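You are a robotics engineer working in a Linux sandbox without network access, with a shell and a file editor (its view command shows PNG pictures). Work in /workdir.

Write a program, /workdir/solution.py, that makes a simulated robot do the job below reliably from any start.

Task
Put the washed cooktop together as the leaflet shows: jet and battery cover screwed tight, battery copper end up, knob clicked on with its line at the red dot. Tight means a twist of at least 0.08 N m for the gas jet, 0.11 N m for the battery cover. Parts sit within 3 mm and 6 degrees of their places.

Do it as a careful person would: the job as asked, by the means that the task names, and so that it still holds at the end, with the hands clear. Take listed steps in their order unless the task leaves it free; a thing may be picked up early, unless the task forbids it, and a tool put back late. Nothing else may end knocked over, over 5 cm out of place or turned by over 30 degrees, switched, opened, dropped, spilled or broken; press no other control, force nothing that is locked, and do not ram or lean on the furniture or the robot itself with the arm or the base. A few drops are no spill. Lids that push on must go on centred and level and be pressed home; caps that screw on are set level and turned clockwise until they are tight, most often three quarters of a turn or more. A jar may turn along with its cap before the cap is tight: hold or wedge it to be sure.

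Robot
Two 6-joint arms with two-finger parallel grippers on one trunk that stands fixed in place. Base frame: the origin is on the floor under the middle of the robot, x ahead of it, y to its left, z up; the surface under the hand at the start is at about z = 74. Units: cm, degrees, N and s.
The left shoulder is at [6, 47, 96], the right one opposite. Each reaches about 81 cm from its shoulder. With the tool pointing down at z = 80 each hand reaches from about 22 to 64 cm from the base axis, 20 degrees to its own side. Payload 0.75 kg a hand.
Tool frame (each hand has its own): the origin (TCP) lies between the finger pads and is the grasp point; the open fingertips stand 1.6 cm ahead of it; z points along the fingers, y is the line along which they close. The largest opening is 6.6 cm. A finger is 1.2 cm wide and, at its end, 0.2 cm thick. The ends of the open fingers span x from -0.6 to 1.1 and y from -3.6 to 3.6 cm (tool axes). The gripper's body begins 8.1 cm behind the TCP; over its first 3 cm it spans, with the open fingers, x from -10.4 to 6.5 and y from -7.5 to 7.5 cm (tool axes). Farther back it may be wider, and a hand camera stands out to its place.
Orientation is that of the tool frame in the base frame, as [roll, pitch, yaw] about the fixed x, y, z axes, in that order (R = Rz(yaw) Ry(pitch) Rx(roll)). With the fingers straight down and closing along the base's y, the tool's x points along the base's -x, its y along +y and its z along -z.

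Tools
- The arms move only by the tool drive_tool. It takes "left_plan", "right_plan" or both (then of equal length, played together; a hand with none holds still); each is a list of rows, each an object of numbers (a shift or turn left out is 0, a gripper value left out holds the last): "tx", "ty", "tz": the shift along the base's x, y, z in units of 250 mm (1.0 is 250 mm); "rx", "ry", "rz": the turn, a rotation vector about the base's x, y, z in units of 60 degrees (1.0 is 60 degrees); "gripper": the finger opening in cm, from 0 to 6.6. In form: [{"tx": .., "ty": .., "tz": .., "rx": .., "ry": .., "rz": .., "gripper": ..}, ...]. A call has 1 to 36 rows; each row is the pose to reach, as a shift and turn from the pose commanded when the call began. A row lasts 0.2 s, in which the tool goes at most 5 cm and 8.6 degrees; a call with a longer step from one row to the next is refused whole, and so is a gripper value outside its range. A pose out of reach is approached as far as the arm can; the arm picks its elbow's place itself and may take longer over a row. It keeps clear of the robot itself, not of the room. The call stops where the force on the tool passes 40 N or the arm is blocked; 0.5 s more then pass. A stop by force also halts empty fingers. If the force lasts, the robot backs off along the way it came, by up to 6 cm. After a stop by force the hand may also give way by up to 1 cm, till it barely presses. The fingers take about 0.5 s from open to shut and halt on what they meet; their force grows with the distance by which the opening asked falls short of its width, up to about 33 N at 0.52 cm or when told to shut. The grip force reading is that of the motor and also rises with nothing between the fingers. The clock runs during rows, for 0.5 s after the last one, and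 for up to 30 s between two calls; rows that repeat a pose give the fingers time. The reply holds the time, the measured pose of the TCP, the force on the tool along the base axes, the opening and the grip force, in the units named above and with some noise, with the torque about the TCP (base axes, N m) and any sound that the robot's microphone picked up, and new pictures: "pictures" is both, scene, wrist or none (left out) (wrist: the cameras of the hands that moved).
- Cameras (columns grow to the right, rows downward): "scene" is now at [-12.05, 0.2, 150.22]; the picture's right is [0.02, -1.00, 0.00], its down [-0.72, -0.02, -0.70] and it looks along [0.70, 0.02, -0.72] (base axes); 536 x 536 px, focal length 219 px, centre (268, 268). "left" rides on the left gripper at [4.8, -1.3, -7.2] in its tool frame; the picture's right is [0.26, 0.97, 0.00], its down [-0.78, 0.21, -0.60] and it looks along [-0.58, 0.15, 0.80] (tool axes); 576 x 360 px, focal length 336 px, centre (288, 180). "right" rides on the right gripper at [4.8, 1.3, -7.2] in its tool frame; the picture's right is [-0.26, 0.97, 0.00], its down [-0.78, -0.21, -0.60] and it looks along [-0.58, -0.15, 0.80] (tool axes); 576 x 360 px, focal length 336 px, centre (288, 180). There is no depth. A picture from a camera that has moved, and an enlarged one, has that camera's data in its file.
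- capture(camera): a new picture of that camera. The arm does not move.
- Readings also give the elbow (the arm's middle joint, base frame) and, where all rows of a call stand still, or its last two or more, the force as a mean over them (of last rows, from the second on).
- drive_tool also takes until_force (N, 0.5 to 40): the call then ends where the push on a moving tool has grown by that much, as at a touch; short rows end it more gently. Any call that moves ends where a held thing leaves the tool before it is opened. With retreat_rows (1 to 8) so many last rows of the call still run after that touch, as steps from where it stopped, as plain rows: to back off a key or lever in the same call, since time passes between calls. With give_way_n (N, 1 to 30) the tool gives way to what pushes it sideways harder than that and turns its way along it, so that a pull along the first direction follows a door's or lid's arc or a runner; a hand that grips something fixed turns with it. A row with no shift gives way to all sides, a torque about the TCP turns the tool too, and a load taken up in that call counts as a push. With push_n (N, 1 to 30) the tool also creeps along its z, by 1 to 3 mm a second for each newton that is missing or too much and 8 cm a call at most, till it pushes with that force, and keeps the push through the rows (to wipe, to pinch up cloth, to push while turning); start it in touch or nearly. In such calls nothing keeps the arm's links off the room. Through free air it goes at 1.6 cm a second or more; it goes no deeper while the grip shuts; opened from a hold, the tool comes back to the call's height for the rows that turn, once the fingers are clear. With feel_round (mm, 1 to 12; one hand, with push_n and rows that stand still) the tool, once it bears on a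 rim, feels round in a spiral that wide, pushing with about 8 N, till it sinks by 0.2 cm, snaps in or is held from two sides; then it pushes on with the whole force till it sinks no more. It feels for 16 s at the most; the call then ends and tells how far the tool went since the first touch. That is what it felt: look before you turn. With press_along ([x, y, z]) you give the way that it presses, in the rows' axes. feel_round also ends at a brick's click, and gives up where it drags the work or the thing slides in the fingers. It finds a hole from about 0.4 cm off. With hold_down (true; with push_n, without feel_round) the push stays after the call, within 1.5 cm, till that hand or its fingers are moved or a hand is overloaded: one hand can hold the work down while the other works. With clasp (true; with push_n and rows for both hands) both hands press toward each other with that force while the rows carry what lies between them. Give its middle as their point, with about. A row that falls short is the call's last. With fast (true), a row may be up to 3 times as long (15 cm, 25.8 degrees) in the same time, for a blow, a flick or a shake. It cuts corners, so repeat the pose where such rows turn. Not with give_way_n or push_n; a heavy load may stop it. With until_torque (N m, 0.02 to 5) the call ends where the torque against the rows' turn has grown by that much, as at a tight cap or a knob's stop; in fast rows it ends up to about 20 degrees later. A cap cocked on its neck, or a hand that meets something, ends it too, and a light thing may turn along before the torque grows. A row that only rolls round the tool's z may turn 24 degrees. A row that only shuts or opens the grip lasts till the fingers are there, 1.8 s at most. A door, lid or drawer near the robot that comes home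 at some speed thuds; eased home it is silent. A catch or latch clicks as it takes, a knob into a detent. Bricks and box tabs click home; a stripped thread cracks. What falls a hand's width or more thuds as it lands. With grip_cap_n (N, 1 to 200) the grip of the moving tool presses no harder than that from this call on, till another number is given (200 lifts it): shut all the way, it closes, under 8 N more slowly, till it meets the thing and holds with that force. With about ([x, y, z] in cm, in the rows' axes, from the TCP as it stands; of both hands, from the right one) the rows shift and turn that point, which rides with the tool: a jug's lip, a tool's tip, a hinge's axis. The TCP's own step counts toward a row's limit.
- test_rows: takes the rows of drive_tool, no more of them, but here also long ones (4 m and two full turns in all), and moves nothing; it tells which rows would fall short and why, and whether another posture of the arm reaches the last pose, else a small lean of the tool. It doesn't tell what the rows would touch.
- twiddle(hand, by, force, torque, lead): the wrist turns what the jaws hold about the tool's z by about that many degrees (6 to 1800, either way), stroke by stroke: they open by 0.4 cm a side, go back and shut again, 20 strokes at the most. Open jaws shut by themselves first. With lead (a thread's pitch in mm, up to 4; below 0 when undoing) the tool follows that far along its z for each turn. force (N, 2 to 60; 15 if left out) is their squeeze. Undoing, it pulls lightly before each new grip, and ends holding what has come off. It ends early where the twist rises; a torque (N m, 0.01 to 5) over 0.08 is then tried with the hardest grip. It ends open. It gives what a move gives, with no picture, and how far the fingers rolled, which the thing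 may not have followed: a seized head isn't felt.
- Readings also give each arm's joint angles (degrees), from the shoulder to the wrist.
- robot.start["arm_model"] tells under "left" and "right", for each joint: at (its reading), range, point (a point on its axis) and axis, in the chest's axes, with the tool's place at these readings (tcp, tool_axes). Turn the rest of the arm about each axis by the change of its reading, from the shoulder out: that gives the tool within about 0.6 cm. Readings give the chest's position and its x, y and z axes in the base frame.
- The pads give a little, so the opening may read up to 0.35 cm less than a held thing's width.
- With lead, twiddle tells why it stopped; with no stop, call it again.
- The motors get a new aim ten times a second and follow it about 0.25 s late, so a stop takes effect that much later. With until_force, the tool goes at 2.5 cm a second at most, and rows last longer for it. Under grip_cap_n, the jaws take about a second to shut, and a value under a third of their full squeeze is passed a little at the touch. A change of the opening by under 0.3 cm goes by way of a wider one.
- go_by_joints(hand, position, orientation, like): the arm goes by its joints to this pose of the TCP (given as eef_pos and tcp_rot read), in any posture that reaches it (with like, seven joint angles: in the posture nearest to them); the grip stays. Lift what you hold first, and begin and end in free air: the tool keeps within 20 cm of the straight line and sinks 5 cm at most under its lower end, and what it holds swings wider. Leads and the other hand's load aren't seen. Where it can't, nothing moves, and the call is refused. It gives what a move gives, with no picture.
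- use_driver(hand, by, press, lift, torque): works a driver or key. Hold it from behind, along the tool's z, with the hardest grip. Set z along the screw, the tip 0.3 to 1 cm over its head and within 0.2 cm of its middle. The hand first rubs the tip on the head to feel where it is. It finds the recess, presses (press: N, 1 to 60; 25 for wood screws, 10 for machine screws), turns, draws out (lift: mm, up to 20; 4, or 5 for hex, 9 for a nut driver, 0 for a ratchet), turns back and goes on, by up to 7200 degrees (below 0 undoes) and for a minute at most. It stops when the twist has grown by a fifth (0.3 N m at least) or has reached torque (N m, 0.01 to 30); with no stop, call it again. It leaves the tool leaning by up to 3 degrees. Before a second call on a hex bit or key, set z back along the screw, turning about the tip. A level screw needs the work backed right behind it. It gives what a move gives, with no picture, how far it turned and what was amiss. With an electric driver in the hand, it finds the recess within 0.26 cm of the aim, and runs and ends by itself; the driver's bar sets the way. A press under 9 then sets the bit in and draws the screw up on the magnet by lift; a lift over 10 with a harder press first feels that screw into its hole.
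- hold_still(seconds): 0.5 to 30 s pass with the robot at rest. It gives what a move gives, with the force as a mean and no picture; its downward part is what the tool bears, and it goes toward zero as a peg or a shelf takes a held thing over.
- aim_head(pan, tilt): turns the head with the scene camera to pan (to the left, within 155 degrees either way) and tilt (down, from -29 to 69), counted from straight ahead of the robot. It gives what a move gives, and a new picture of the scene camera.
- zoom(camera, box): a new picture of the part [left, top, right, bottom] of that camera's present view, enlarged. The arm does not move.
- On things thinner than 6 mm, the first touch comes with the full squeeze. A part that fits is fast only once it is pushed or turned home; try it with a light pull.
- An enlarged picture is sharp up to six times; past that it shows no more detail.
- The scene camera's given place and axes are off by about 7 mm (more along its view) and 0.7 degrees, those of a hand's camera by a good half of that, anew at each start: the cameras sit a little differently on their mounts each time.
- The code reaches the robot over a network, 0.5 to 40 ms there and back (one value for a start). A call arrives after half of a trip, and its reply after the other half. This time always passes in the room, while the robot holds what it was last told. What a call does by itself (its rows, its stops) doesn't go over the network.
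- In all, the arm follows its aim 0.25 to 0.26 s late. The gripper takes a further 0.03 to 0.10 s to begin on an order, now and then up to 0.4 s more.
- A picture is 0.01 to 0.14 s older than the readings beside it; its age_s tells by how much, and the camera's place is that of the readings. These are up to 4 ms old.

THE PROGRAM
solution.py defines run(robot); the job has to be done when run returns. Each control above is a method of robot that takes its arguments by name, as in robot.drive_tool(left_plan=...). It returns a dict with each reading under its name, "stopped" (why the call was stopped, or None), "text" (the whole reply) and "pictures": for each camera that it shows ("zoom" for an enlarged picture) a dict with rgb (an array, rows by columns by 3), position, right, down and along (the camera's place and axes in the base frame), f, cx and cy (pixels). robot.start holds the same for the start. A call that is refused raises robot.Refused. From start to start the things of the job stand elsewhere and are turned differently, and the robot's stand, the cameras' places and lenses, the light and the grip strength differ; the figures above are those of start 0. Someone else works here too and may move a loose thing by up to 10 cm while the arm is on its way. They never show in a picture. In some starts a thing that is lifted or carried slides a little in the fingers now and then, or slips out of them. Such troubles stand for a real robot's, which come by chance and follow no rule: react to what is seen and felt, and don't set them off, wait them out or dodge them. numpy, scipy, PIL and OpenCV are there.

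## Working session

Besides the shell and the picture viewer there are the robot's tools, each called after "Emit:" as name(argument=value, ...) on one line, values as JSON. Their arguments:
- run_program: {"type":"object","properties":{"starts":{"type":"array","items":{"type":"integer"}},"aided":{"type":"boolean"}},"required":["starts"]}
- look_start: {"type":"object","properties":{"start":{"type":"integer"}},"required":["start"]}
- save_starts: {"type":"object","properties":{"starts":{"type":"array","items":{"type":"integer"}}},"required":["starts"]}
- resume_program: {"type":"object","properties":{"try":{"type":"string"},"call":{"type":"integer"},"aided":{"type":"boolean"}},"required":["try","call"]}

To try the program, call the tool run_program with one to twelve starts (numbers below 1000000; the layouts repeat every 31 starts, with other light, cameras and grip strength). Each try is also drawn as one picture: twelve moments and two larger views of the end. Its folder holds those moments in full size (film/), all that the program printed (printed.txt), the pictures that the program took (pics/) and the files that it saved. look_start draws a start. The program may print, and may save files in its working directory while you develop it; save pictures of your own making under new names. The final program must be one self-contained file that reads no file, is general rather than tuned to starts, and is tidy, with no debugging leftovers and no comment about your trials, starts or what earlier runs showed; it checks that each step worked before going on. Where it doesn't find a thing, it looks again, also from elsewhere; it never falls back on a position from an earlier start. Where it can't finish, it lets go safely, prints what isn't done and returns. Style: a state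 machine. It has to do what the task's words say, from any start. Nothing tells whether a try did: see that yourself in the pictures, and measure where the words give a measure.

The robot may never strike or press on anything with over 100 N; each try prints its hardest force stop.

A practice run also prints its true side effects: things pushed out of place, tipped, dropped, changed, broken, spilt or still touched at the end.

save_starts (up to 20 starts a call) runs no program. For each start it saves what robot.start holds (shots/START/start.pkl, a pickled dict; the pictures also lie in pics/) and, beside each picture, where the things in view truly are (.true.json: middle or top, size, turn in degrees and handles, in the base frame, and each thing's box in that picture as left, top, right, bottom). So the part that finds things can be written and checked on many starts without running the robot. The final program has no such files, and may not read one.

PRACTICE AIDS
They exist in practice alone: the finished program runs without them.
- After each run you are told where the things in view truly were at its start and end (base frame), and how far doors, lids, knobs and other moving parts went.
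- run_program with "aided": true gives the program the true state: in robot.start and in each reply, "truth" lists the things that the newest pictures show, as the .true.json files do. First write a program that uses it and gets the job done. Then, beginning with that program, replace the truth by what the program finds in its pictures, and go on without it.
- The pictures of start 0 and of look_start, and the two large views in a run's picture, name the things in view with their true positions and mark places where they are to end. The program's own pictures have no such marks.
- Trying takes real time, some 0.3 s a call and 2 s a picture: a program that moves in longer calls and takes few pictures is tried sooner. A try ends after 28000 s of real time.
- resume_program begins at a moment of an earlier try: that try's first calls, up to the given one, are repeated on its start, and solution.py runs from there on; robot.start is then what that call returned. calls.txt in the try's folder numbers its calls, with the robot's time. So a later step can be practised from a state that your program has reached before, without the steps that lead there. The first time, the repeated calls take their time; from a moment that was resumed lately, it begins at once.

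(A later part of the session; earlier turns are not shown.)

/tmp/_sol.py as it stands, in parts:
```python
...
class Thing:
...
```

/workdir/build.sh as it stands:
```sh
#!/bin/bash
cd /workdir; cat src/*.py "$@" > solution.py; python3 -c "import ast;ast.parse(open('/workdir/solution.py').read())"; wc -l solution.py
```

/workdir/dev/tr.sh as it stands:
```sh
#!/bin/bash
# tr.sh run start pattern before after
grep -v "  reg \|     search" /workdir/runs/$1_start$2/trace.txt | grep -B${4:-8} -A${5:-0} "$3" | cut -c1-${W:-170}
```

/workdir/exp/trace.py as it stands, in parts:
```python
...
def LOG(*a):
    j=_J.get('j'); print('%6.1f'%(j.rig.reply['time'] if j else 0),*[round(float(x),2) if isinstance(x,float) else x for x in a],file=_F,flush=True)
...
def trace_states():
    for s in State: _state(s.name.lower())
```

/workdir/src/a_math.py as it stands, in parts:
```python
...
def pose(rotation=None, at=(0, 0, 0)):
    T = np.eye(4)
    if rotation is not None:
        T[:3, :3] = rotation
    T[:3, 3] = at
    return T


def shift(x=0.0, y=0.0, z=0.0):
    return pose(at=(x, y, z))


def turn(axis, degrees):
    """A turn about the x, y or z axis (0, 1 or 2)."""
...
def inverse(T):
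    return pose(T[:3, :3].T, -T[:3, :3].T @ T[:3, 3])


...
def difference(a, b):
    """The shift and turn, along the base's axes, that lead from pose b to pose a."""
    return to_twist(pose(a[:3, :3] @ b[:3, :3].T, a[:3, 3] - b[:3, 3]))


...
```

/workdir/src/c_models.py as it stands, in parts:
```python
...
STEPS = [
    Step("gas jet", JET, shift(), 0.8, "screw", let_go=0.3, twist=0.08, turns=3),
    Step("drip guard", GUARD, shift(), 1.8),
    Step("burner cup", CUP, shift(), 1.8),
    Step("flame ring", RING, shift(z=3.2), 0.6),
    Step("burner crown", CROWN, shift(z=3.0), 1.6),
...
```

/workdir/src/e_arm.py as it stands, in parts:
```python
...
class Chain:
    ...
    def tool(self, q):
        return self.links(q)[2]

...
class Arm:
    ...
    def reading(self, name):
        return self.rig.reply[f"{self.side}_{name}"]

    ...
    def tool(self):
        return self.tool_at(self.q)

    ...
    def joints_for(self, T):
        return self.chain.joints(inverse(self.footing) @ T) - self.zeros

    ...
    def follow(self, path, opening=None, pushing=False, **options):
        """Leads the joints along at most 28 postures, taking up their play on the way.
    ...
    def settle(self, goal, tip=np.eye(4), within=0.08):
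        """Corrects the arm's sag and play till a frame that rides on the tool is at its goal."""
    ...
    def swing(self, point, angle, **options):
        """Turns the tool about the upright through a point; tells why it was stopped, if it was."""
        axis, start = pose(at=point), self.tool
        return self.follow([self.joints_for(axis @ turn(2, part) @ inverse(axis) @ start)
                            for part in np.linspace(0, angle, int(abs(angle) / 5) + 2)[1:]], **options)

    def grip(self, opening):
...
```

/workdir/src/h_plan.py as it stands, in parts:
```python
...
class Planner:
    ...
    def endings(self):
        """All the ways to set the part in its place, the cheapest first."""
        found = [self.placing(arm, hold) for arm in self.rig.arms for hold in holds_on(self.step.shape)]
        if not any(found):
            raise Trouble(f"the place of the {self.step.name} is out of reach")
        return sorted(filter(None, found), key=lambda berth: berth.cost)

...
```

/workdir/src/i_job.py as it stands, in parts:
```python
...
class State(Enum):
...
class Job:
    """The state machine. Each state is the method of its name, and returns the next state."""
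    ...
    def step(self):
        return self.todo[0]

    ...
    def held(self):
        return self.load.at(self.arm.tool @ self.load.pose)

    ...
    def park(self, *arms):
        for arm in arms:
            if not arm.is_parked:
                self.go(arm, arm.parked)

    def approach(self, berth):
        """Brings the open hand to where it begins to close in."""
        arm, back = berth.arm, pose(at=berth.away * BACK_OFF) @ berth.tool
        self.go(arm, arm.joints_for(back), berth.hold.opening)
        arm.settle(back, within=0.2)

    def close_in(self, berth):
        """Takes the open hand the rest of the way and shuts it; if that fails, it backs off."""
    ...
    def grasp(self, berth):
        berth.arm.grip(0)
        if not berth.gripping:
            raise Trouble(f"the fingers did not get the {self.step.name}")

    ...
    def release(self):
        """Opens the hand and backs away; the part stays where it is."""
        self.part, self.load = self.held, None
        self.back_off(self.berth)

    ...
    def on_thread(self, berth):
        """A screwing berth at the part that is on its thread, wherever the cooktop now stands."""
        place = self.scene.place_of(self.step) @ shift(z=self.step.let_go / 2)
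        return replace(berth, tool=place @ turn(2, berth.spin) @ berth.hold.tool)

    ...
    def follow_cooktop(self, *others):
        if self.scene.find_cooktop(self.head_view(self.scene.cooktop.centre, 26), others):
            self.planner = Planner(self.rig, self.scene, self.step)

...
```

View /tmp/m.jpg

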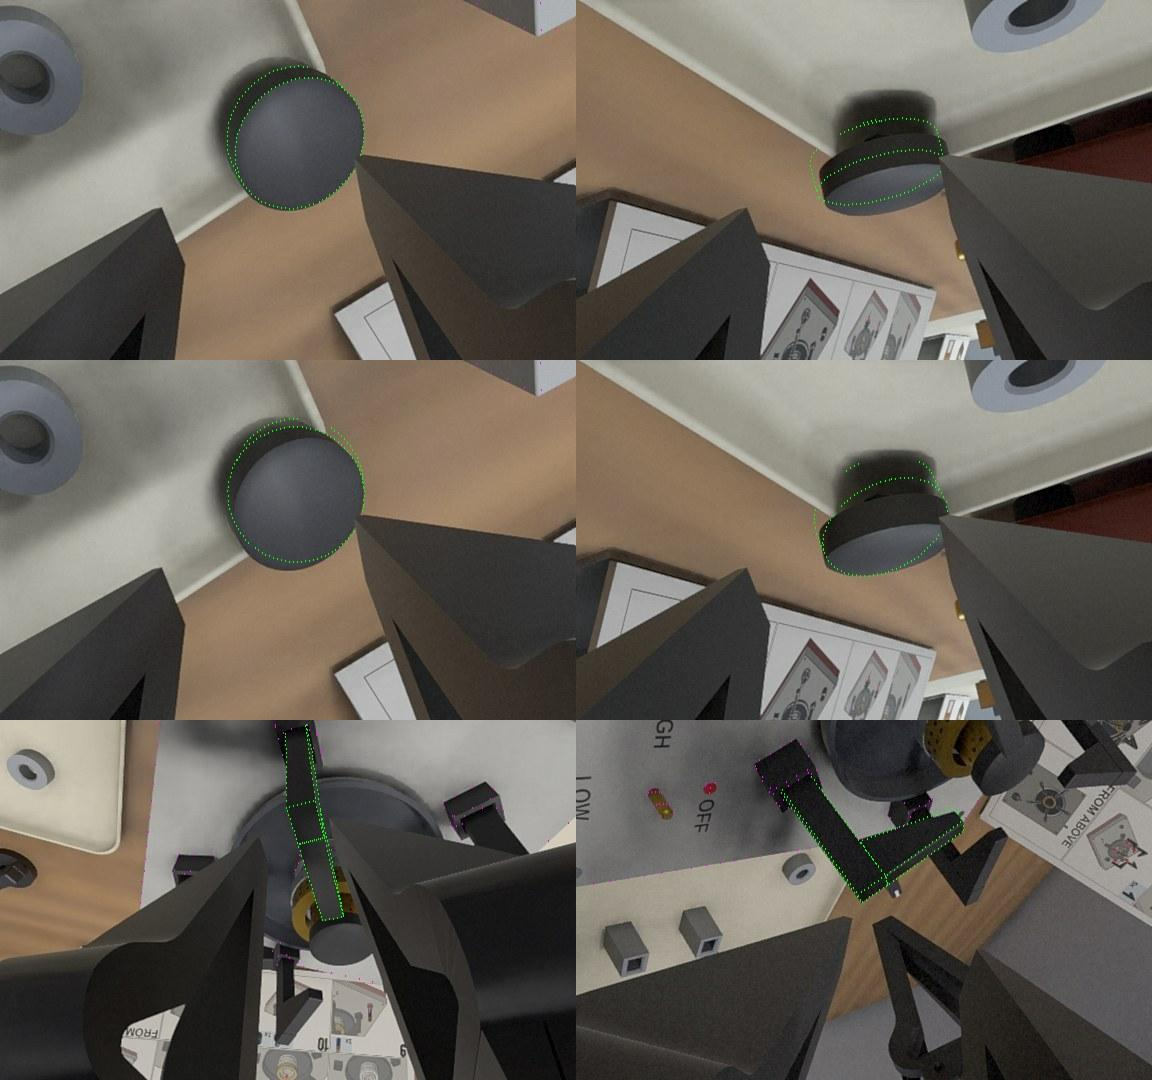

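```bash
cd /workdir; for s in 109 112; do echo "== $s"; W=200 dev/tr.sh 024 $s "TROUBLE" 4 14 | grep -v "   push"; done; echo == 110;  W=170 dev/tr.sh 024 110 "TROUBLE" 22 3
```

```text
== 109
1527.7   advance left -0.05 dt 8.6
1528.8   grip right 0 -> 0.96 23.2 
1531.5   STOP stopped in row 11 (right hand): the held thing left the tool; the commanded pose is now the measured one
1531.5 TROUBLE the right arm was stopped: stopped in row 11 (right hand): the held thing left the tool; the commanded pose is now the measured one
1531.5 RECOVER pan support 4
1531.5 SURVEY pan support 4
1536.0   found [('knob', [56.5, -31.6, 75.8], 0), ('cover', [35.3, 47.0, 75.3], 0), ('battery', [49.0, -41.9, 76.9], 0), ('support', [51.1, -25.3, 78.6], 0)] missing [] furn [('tray', [49.3, 28.9]), (
1536.0 CHOOSE pan support 4
1550.3   snap o050_choose_support.jpg score 0.69 moved [ 0.15 -0.06 -0.01 -0.36 -0.8  -0.01] at [ 51.24 -25.31  78.57] tilt 0.8
1550.3 PICK pan support 4 q2=92 right str0 pinch1 lean29 az88 cost0.8
1558.2   snap o051_pick_support.jpg score 0.68 moved [-0.06  0.04 -0.   -0.09  0.45 -0.03] at [ 51.21 -25.26  78.57] tilt 0.56
== 112
 595.3   advance left -0.05 dt 8.4
 597.1   grip left 0 -> 5.59 32.4 
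 599.4 CARRY burner cup
 600.9   STOP stopped in row 1 (left hand): the held thing left the tool; the commanded pose is now the measured one
 600.9 TROUBLE the left arm was stopped: stopped in row 1 (left hand): the held thing left the tool; the commanded pose is now the measured one
 600.9 RECOVER burner cup
 600.9 SURVEY burner cup
 605.1   sought ['cup'] () got ['cup'] cpu 1.33
 605.1   found [('support', [34.0, -25.1, 78.6], 0), ('support', [40.0, -25.1, 78.6], 0), ('support', [45.9, -25.1, 78.6], 0), ('support', [33.9, -38.1, 78.6], 0), ('support', [39.9, -38.1, 78.6], 0),
 605.1 CHOOSE burner cup
 617.0   snap o012_choose_cup.jpg score 0.62 moved [ 0.09  0.02  0.    0.14 -0.13  0.  ] at [36.28 21.77 76.3 ] tilt 0.19
 617.0 PICK burner cup q2=96 left str0 pinch0 lean35 az-147 cost0.5
 621.9   snap o013_pick_cup.jpg score 0.66 moved [-0.02  0.03 -0.01 -0.13  0.07 -0.  ] at [36.26 21.81 76.3 ] tilt 0.06
--
 847.1   advance left -0.1 dt 8.6
 851.0   grip right 0 -> 3.63 33.0 
 853.3   STOP stopped in row 8 (right hand): the held thing left the tool; the commanded pose is now the measured one
 853.3 TROUBLE the right arm was stopped: stopped in row 8 (right hand): the held thing left the tool; the commanded pose is now the measured one
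 853.3 RECOVER burner cap
 853.3 SURVEY burner cap
 857.3   sought ['cap'] () got ['cap'] cpu 6.96
 857.3   found [('support', [34.0, -25.1, 78.6], 0), ('support', [40.0, -25.1, 78.6], 0), ('support', [45.9, -25.1, 78.6], 0), ('support', [33.9, -38.1, 78.6], 0), ('support', [39.9, -38.1, 78.6], 0),
 857.3   cpu 9.37
 857.3 CHOOSE burner cap
 874.8   snap o029_choose_cap.jpg score 0.7 moved [ 0.34 -0.03  0.   -0.09  0.1   0.  ] at [ 56.34 -53.79  74.9 ] tilt 0.13
 874.8   snap o030_choose_cap.jpg score 0.7 moved [ 0.    0.   -0.    0.02 -0.05  0.  ] at [ 56.34 -53.79  74.9 ] tilt 0.09
 874.8   snap o031_choose_cap.jpg score 0.45 moved [-0.   -0.02 -0.02 -0.21  0.29 -0.15] at [ 56.46 -53.83  74.89] tilt 26.07
 874.8 PICK burner cap q2=100 right str0 pinch0 lean23 az11 cost0.2
 883.2   snap o032_pick_cap.jpg score 0.72 moved [ 0.    0.04 -0.01  0.08 -0.12  0.  ] at [ 56.34 -53.75  74.89] tilt 0.02
== 110
 794.9   snap o021_check_crown.jpg score 0.61 moved [ 0.   -0.   -0.07 -0.09 -0.53  0.  ] at [55.19 -0.95 85.32] tilt 0.44
 794.9   misplacement [0.08 0.02 0.44]
 794.9 CHOOSE burner cap
 812.7   snap o022_choose_cap.jpg score 0.72 moved [-0.1  -0.13 -0.02 -0.18  0.22  0.  ] at [ 68.72 -18.17  74.88] tilt 0.28
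 812.7   snap o023_choose_cap.jpg score 0.72 moved [ 0.   -0.   -0.   -0.02 -0.    0.  ] at [ 68.72 -18.17  74.88] tilt 0.29
 812.7   snap o024_choose_cap.jpg score 0.38 moved [ 0.03  0.   -0.05  0.09  1.15 -0.18] at [ 68.83 -18.22  74.83] tilt 22.46
 812.7 PICK burner cap q2=49 right str0 pinch0 lean35 az33 cost1.3
 820.6   snap o025_pick_cap.jpg score 0.73 moved [ 0.03  0.06 -0.01  0.02 -0.34  0.  ] at [ 68.74 -18.12  74.87] tilt 0.22
 821.7    push [ 0.19  0.11 -0.46 -0.3  -0.34 -0.32] h -7.33 F [2 1 4] lag [0.93 0.28]
 822.6    push [ 0.21  0.14 -0.43 -0.08  0.29  0.15] h -7.79 F [-1 -1  3] lag [0.9  0.25]
 823.6    push [ 0.25  0.16 -0.4  -0.13  1.05  0.06] h -8.11 F [4 2 4] lag [0.96 0.13]
 824.5    push [ 0.22  0.13 -0.43 -0.74  1.73  0.65] h -8.57 F [-10  -6   4] lag [ 1.09 -0.48]
 825.4    push [ 0.28  0.24 -0.35 -0.71  2.21  0.53] h -8.99 F [-15  -7   6] lag [ 1.01 -0.32]
 826.4    push [ 0.22  0.15 -0.18 -0.87  2.68  0.73] h -9.15 F [-14  -7   6] lag [ 0.96 -0.25]
 827.3    push [ 0.16  0.11 -0.23 -1.09  3.14  0.6 ] h -9.3 F [-9 -4  5] lag [ 0.98 -0.37]
 828.2    push [ 0.11  0.06 -0.28 -1.47  3.56  0.51] h -9.44 F [-17  -7   6] lag [ 1.06 -0.35]
 829.2    push [ 0.04  0.14 -0.29 -1.3   3.74  0.91] h -9.5 F [-16  -8   7] lag [ 1.23 -0.3 ]
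 830.1    push [-0.04  0.08 -0.24 -1.51  3.66  0.94] h -9.5 F [-12  -6   8] lag [ 1.41 -0.32]
 831.0    push [-0.07  0.08 -0.25 -1.28  3.61  0.68] h -9.54 F [-15  -9  10] lag [ 1.63 -0.51]
 832.0    push [-0.06  0.09 -0.25 -1.4   3.4   0.9 ] h -9.54 F [-15  -8  10] lag [ 1.78 -0.43]
 832.0   advance left 0.31 dt 11.4
 833.9   grip right 4.9 -> 4.87 0.1 
 835.8 TROUBLE the fingers meet something on their way to the burner cap
 835.8 RECOVER burner cap
 835.8 SURVEY burner cap
 841.0   found [('support', [39.7, -24.7, 78.6], 0), ('support', [45.7, -24.7, 78.6], 0), ('support', [51.7, -24.7, 78.6], 0), ('support', [39.8, -37.8, 78.6], 0), ('supp
 841.0 CHOOSE burner cap
 852.4   snap o026_choose_cap.jpg score 0.66 moved [-0.14 -0.14  0.01 -0.61  0.17  0.  ] at [ 68.7  -18.17  74.89] tilt 0.89
 852.4   snap o027_choose_cap.jpg score 0.65 moved [ 0.   -0.   -0.   -0.01  0.01 -0.  ] at [ 68.69 -18.17  74.9 ] tilt 0.96
 852.4   snap o028_choose_cap.jpg score 0.38 moved [ 0.08  0.02 -0.04 -0.4  -1.44 -0.43] at [ 68.82 -18.13  74.75] tilt 30.12
 852.4 PICK burner cap q2=57 right str0 pinch0 lean41 az30 cost1.7
 860.2   snap o029_pick_cap.jpg score 0.69 moved [ 0.01  0.03 -0.02  0.36 -0.62  0.01] at [ 68.7  -18.14  74.88] tilt 0.47
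 862.3    push [ 0.31  0.16 -0.36  0.24 -0.47  0.02] h -7.52 F [3 1 4] lag [1.02 0.23]
 863.2    push [ 0.11  0.14 -0.52 -0.08  1.    0.28] h -8.11 F [-6 -3  4] lag [ 0.92 -0.22]
 864.1    push [ 0.28  0.16 -0.39 -0.29  1.23  0.46] h -8.58 F [-7 -2  4] lag [ 0.84 -0.28]
 865.1    push [ 0.34  0.17 -0.33 -0.53  1.93  0.19] h -8.97 F [-13  -5   5] lag [ 0.91 -0.5 ]
 866.0    push [ 0.21  0.22 -0.14 -0.83  2.42  0.81] h -9.12 F [-13  -5   6] lag [ 0.82 -0.56]
 867.0    push [ 0.16  0.18 -0.2  -1.07  2.94  0.71] h -9.21 F [-14  -6   6] lag [ 0.89 -0.51]
 867.9    push [ 0.13  0.1  -0.25 -1.05  3.05  0.58] h -9.26 F [-14  -5   7] lag [ 1.19 -0.85]
 868.8    push [ 0.05  0.05 -0.21 -1.13  3.17  0.53] h -9.35 F [-14  -6   8] lag [ 1.21 -0.84]
 869.8    push [ 0.02  0.07 -0.22 -1.38  2.88  0.72] h -9.39 F [-14  -7   8] lag [ 1.32 -0.66]
 870.7    push [ 0.01  0.05 -0.23 -1.02  2.66  0.6 ] h -9.46 F [-14  -7   9] lag [ 1.39 -0.69]
 871.7    push [-0.    0.04 -0.25 -1.11  2.6   0.63] h -9.52 F [-10  -4   9] lag [ 1.37 -0.22]
 872.6    push [-0.01  0.02 -0.27 -1.02  2.26  0.39] h -9.56 F [-14  -7   9] lag [ 1.52 -0.22]
 872.6   advance left 0.32 dt 11.3
 874.5   grip right 4.9 -> 4.85 0.1 
 876.4 TROUBLE the fingers meet something on their way to the burner cap
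 876.4 RECOVER burner cap
 876.4 SURVEY burner cap
 881.6   found [('support', [39.5, -24.9, 78.6], 0), ('support', [45.5, -24.8, 78.6], 0), ('support', [51.5, -24.8, 78.6], 0), ('support', [39.6, -37.9, 78.6], 0), ('supp
```

```bash
cd /workdir; for s in 109 113 107; do grep -A400 "START_THREAD gas" runs/024_start$s/trace.txt | grep -B400 -m1 "CHOOSE drip" | grep "swing" | sed 's/.*tq \[\(.*\)\] F.*/\1/' | awk '{printf "%s ", $3}'; grep -m2 "grip right 0" runs/024_start$s/trace.txt | tail -1; done; for s in 99 101 102 104 105 107 108 109 110 111 112 113; do grep -m1 "grip right 0" runs/024_start$s/trace.txt | awk '{printf "%s ", $7}'; done
```

```text
0.21 0.15 0.15 0.19 0.14 0.19 0.15 0.19 0.16 0.15 0.18 0.17 0.17 0.15 0.18 0.23 0.22 0.22 0.29 0.22 0.3 0.25 0.21 0.26 0.23 0.18 0.22 0.18 0.2 0.22 0.2  272.5   grip right 0 -> 1.68 22.7 
0.04 0.13 0.09 0.08 0.12 0.11 0.06 0.07 0.06 0.14 0.22 0.24 0.23  269.8   grip right 0 -> 1.7 20.8 
0.14 0.24 0.24 0.23 0.15 0.19 0.13 0.17 0.26 0.29 0.25 0.25 0.23 -0.16 -0.03  271.2   grip right 0 -> 1.7 24.3 
33.0 32.6 32.9 33.3 23.0 24.1 33.2 22.8 33.0 32.8 32.8 20.8 
```

```bash
cd /workdir
cat > exp/gauge.py <<'EOF'

del STEPS[1:]
def _truth(j):
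    t=j.rig.reply.get('truth') or []
    t=t if isinstance(t,list) else t.get('things',[])
    return [(x.get('name','')[:7],x.get('turn_deg',x.get('turn'))) for x in t if any(w in str(x.get('name')) for w in('jet','cooktop'))]
def _stroke(j,limit,per=5,dz=0.0,span=None):
    arm=j.arm; b=j.on_thread(j.berth)
    j.follow_cooktop(j.held); tr=_truth(j)
    arm.settle(shift(z=dz)@b.tool,within=.15); j.grasp(b)
    start,axis=arm.tool,j.held.pose[:3,3]; A=pose(at=axis); span=span or b.stroke
    n=min(int(span/per)+1,28); span=min(span,n*per)
    t0=arm.reading('ft_torque')[2]
    stopped=arm.follow([arm.joints_for(A@turn(2,-p)@inverse(A)@start) for p in np.linspace(0,span,n+1)[1:]],until_torque=limit)
    angle=difference(start,arm.tool)[5]; j.screwing.turns+=angle/360
    F=np.array(arm.reading('force')); tq=np.array(arm.reading('ft_torque')); ax=tq+np.cross(arm.tool[:3,3]-axis,F)/100
    LOG('GAUGE limit',limit,'per',per,'dz',dz,'->','STOP' if stopped else 'slip',int(angle),'total',int(j.screwing.turns*360),'t0',t0,'tz',tq[2],'about axis',ax[2],'w',arm.opening,'before',tr)
    arm.follow([arm.q]); arm.grip(b.hold.opening); arm.swing(axis,angle)
def tighten(self):
    berth = self.berth = self.on_thread(self.planner.endings[0])
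    self.park(self.free_arm); self.approach(berth); self.close_in(berth)
    self.load = Thing(self.step.shape, inverse(berth.hold.tool))
    LOG('truth sample',str(self.rig.reply.get('truth'))[:600])
    k=0
    while self.screwing.turns<2.7:
        _stroke(self,(0.04,0.06,0.08,0.1)[k%4]); k+=1
    while self.screwing.turns<3.4 and k<40:
        _stroke(self,0.13); k+=3
    for rep in range(2):
        for limit in (0.06,0.08,0.1,0.12,0.14,0.17): _stroke(self,limit)
    for per,dz in ((8,0),(2,0),(5,-0.3),(5,0.2)):
        for limit in (0.1,0.13,0.17): _stroke(self,limit,per,dz)
    self.release(); self.todo.pop(0); self.seated=False
    return State.FINISH
Job.tighten=tighten
trace_states()
EOF
./build.sh exp/trace.py exp/gauge.py
```

```text
2298 solution.py
```

Emit:
run_program(starts=[109,113,10,26], aided=true)

```text
start 109: the program ran to its end; ended at 769 s after 421 calls; force stops 0; side effects: none; picture: runs/025_start109/film.png
truly, at the start (base frame, cm): single-burner cooktop middle [52.1, -1.5, 78.3], turned -90.0 degrees; drip guard middle [48.8, 35.1, 75.2], turned 90.0 degrees; burner cup middle [44.6, 22.4, 76.3], turned 5.0 degrees; flame ring middle [61.8, 23.8, 75.1], turned -72.0 degrees; burner crown middle [50.1, 48.4, 75.5], turned 7.0 degrees; burner cap middle [63.3, -25.8, 75.3], turned 88.0 degrees; pan support finger middle [39.1, -25.1, 78.6], turned -90.0 degrees; pan support finger middle [45.1, -25.1, 78.6], turned -90.0 degrees; pan support finger middle [51.1, -25.1, 78.6], turned -90.0 degrees; pan support finger middle [39.1, -38.1, 78.6], turned -90.0 degrees; pan support finger middle [45.1, -38.1, 78.6], turned -90.0 degrees; igniter battery middle [48.9, -41.7, 76.9], turned 85.0 degrees; gas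 jet middle [56.6, -50.7, 75.0], turned -34.0 degrees; battery cover middle [35.2, 47.1, 75.3], turned 86.0 degrees; gas knob middle [56.4, -31.5, 75.8], turned -29.0 degrees; cream parts tray middle [49.6, -32.0, 75.7], turned -90.0 degrees
truly, at the end (base frame, cm): single-burner cooktop middle [52.1, -1.5, 78.3], turned -90.0 degrees; drip guard middle [48.8, 35.1, 75.2], turned 90.0 degrees; burner cup middle [44.6, 22.4, 76.3], turned 5.0 degrees; flame ring middle [61.8, 23.8, 75.1], turned -72.0 degrees; burner crown middle [50.1, 48.4, 75.5], turned 7.0 degrees; burner cap middle [63.3, -25.8, 75.3], turned 88.0 degrees; pan support finger middle [39.1, -25.1, 78.6], turned -90.0 degrees; pan support finger middle [45.1, -25.1, 78.6], turned -90.0 degrees; pan support finger middle [51.1, -25.1, 78.6], turned -90.0 degrees; pan support finger middle [39.1, -38.1, 78.6], turned -90.0 degrees; pan support finger middle [45.1, -38.1, 78.6], turned -90.0 degrees; igniter battery middle [48.9, -41.7, 76.9], turned 85.0 degrees; gas jet middle [54.6, -1.5, 81.8], turned 95.0 degrees; battery cover middle [35.2, 47.1, 75.3], turned 86.0 degrees; gas knob middle [56.4, -31.5, 75.8], turned -29.0 degrees; cream parts tray middle [49.6, -32.0, 75.7], turned -90.0 degrees

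start 113: the program ran to its end; ended at 721 s after 397 calls; force stops 0; side effects: none; picture: runs/025_start113/film.png
truly, at the start (base frame, cm): single-burner cooktop middle [44.5, -6.2, 78.3], turned -92.0 degrees; drip guard middle [50.6, 29.5, 75.2], turned -90.0 degrees; burner cup middle [34.8, 17.5, 76.3], turned -171.0 degrees; flame ring middle [45.1, 17.1, 75.1], turned 169.0 degrees; burner crown middle [54.4, 10.6, 75.9], turned 75.0 degrees; burner cap middle [73.3, -39.0, 74.9], turned 173.0 degrees; pan support finger middle [34.1, -30.1, 78.6], turned -90.0 degrees; pan support finger middle [40.1, -30.1, 78.6], turned -90.0 degrees; pan support finger middle [46.1, -30.1, 78.6], turned -90.0 degrees; pan support finger middle [34.1, -43.1, 78.6], turned -90.0 degrees; pan support finger middle [40.1, -43.1, 78.6], turned -90.0 degrees; igniter battery middle [56.2, -58.1, 76.5], turned -165.0 degrees; gas jet middle [50.3, -45.6, 75.4], turned 36.0 degrees; battery cover middle [39.3, 30.2, 75.7], turned -122.0 degrees; gas knob middle [54.4, -34.7, 75.8], turned 39.0 degrees; cream parts tray middle [44.6, -37.0, 75.7], turned -90.0 degrees
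truly, at the end (base frame, cm): single-burner cooktop middle [44.5, -6.3, 78.3], turned -93.0 degrees; drip guard middle [50.6, 29.5, 75.2], turned -90.0 degrees; burner cup middle [34.8, 17.5, 76.3], turned -171.0 degrees; flame ring middle [45.1, 17.1, 75.1], turned 169.0 degrees; burner crown middle [54.4, 10.6, 75.9], turned 75.0 degrees; burner cap middle [73.3, -39.0, 74.9], turned 173.0 degrees; pan support finger middle [34.1, -30.1, 78.6], turned -90.0 degrees; pan support finger middle [40.1, -30.1, 78.6], turned -90.0 degrees; pan support finger middle [46.1, -30.1, 78.6], turned -90.0 degrees; pan support finger middle [34.1, -43.1, 78.6], turned -90.0 degrees; pan support finger middle [40.1, -43.1, 78.6], turned -90.0 degrees; igniter battery middle [56.2, -58.1, 76.5], turned -165.0 degrees; gas jet middle [47.0, -6.4, 81.8], turned 157.0 degrees; battery cover middle [39.3, 30.2, 75.7], turned -122.0 degrees; gas knob middle [54.4, -34.7, 75.8], turned 39.0 degrees; cream parts tray middle [44.6, -37.0, 75.7], turned -90.0 degrees

start 10: the program ran to its end; ended at 288 s after 132 calls; force stops 0; side effects: none; picture: runs/025_start10/film.png
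truly, at the start (base frame, cm): single-burner cooktop middle [52.6, -1.0, 78.3], turned -88.0 degrees; drip guard middle [55.4, 40.6, 75.2], turned 84.0 degrees; burner cup middle [39.9, 27.8, 76.3], turned 173.0 degrees; flame ring middle [61.3, 27.1, 75.1], turned 30.0 degrees; burner crown middle [50.4, 22.3, 75.9], turned -91.0 degrees; burner cap middle [52.1, -33.6, 75.3], turned 174.0 degrees; pan support finger middle [39.1, -25.1, 78.6], turned -90.0 degrees; pan support finger middle [45.1, -25.1, 78.6], turned -90.0 degrees; pan support finger middle [51.1, -25.1, 78.6], turned -90.0 degrees; pan support finger middle [39.1, -38.1, 78.6], turned -90.0 degrees; pan support finger middle [45.1, -38.1, 78.6], turned -90.0 degrees; igniter battery middle [48.5, -43.2, 76.9], turned -122.0 degrees; gas jet middle [50.1, -51.9, 75.0], turned -153.0 degrees; battery cover middle [36.6, 38.1, 75.7], turned 111.0 degrees; gas knob middle [61.9, -32.2, 75.8], turned -118.0 degrees; cream parts tray middle [51.2, 33.6, 74.8], turned -82.0 degrees
truly, at the end (base frame, cm): single-burner cooktop middle [52.6, -1.0, 78.3], turned -88.0 degrees; drip guard middle [55.4, 40.6, 75.2], turned 84.0 degrees; burner cup middle [39.9, 27.8, 76.3], turned 173.0 degrees; flame ring middle [61.3, 27.1, 75.1], turned 30.0 degrees; burner crown middle [50.4, 22.3, 75.9], turned -91.0 degrees; burner cap middle [52.1, -33.6, 75.3], turned 174.0 degrees; pan support finger middle [39.1, -25.1, 78.6], turned -90.0 degrees; pan support finger middle [45.1, -25.1, 78.6], turned -90.0 degrees; pan support finger middle [51.1, -25.1, 78.6], turned -90.0 degrees; pan support finger middle [39.1, -38.1, 78.6], turned -90.0 degrees; pan support finger middle [45.1, -38.1, 78.6], turned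 -90.0 degrees; igniter battery middle [48.5, -43.2, 76.9], turned -122.0 degrees; gas jet middle [50.1, -51.9, 75.0], turned -153.0 degrees; battery cover middle [36.6, 38.1, 75.7], turned 111.0 degrees; gas knob middle [61.9, -32.2, 75.8], turned -118.0 degrees; cream parts tray middle [49.6, -32.0, 75.7], turned -90.0 degrees
choose: there is no way to take hold of the gas jet
choose: there is no way to take hold of the gas jet
choose: there is no way to take hold of the gas jet
choose: there is no way to take hold of the gas jet
choose: there is no way to take hold of the gas jet
choose: there is no way to take hold of the gas jet
choose: there is no way to take hold of the gas jet
choose: there is no way to take hold of the gas jet
choose: there is no way to take hold of the gas jet
Not done: gas jet

start 26: the program ran to its end; ended at 762 s after 482 calls; force stops 0; side effects: none; picture: runs/025_start26/film.png
truly, at the start (base frame, cm): single-burner cooktop middle [51.7, -2.0, 78.3], turned -88.0 degrees; drip guard middle [61.7, 35.4, 75.2], turned -17.0 degrees; burner cup middle [51.7, 17.2, 76.3], turned 56.0 degrees; flame ring middle [61.6, 19.9, 75.1], turned -92.0 degrees; burner crown middle [46.4, 39.2, 75.9], turned 1.0 degrees; burner cap middle [61.4, -29.4, 75.3], turned 5.0 degrees; pan support finger middle [39.1, -25.1, 78.6], turned -90.0 degrees; pan support finger middle [45.1, -25.1, 78.6], turned -90.0 degrees; pan support finger middle [51.1, -25.1, 78.6], turned -90.0 degrees; pan support finger middle [39.1, -38.1, 78.6], turned -90.0 degrees; pan support finger middle [45.1, -38.1, 78.6], turned -90.0 degrees; igniter battery middle [52.0, -43.2, 76.9], turned -73.0 degrees; gas jet middle [70.6, -44.1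, 75.0], turned 180.0 degrees; battery cover middle [36.6, 48.5, 75.3], turned 116.0 degrees; gas knob middle [69.7, -38.6, 75.4], turned 51.0 degrees; cream parts tray middle [49.6, -32.0, 75.7], turned -90.0 degrees
truly, at the end (base frame, cm): single-burner cooktop middle [51.5, -2.1, 78.3], turned -89.0 degrees; drip guard middle [61.7, 35.4, 75.2], turned -17.0 degrees; burner cup middle [51.7, 17.2, 76.3], turned 56.0 degrees; flame ring middle [61.6, 19.9, 75.1], turned -92.0 degrees; burner crown middle [46.4, 39.2, 75.9], turned 1.0 degrees; burner cap middle [61.4, -29.4, 75.3], turned 5.0 degrees; pan support finger middle [39.1, -25.1, 78.6], turned -90.0 degrees; pan support finger middle [45.1, -25.1, 78.6], turned -90.0 degrees; pan support finger middle [51.1, -25.1, 78.6], turned -90.0 degrees; pan support finger middle [39.1, -38.1, 78.6], turned -90.0 degrees; pan support finger middle [45.1, -38.1, 78.6], turned -90.0 degrees; igniter battery middle [52.0, -43.2, 76.9], turned -73.0 degrees; gas jet middle [54.1, -2.1, 81.8], turned -118.0 degrees; battery cover middle [36.6, 48.5, 75.3], turned 116.0 degrees; gas knob middle [69.7, -38.6, 75.4], turned 51.0 degrees; cream parts tray middle [49.6, -32.0, 75.7], turned -90.0 degrees
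```

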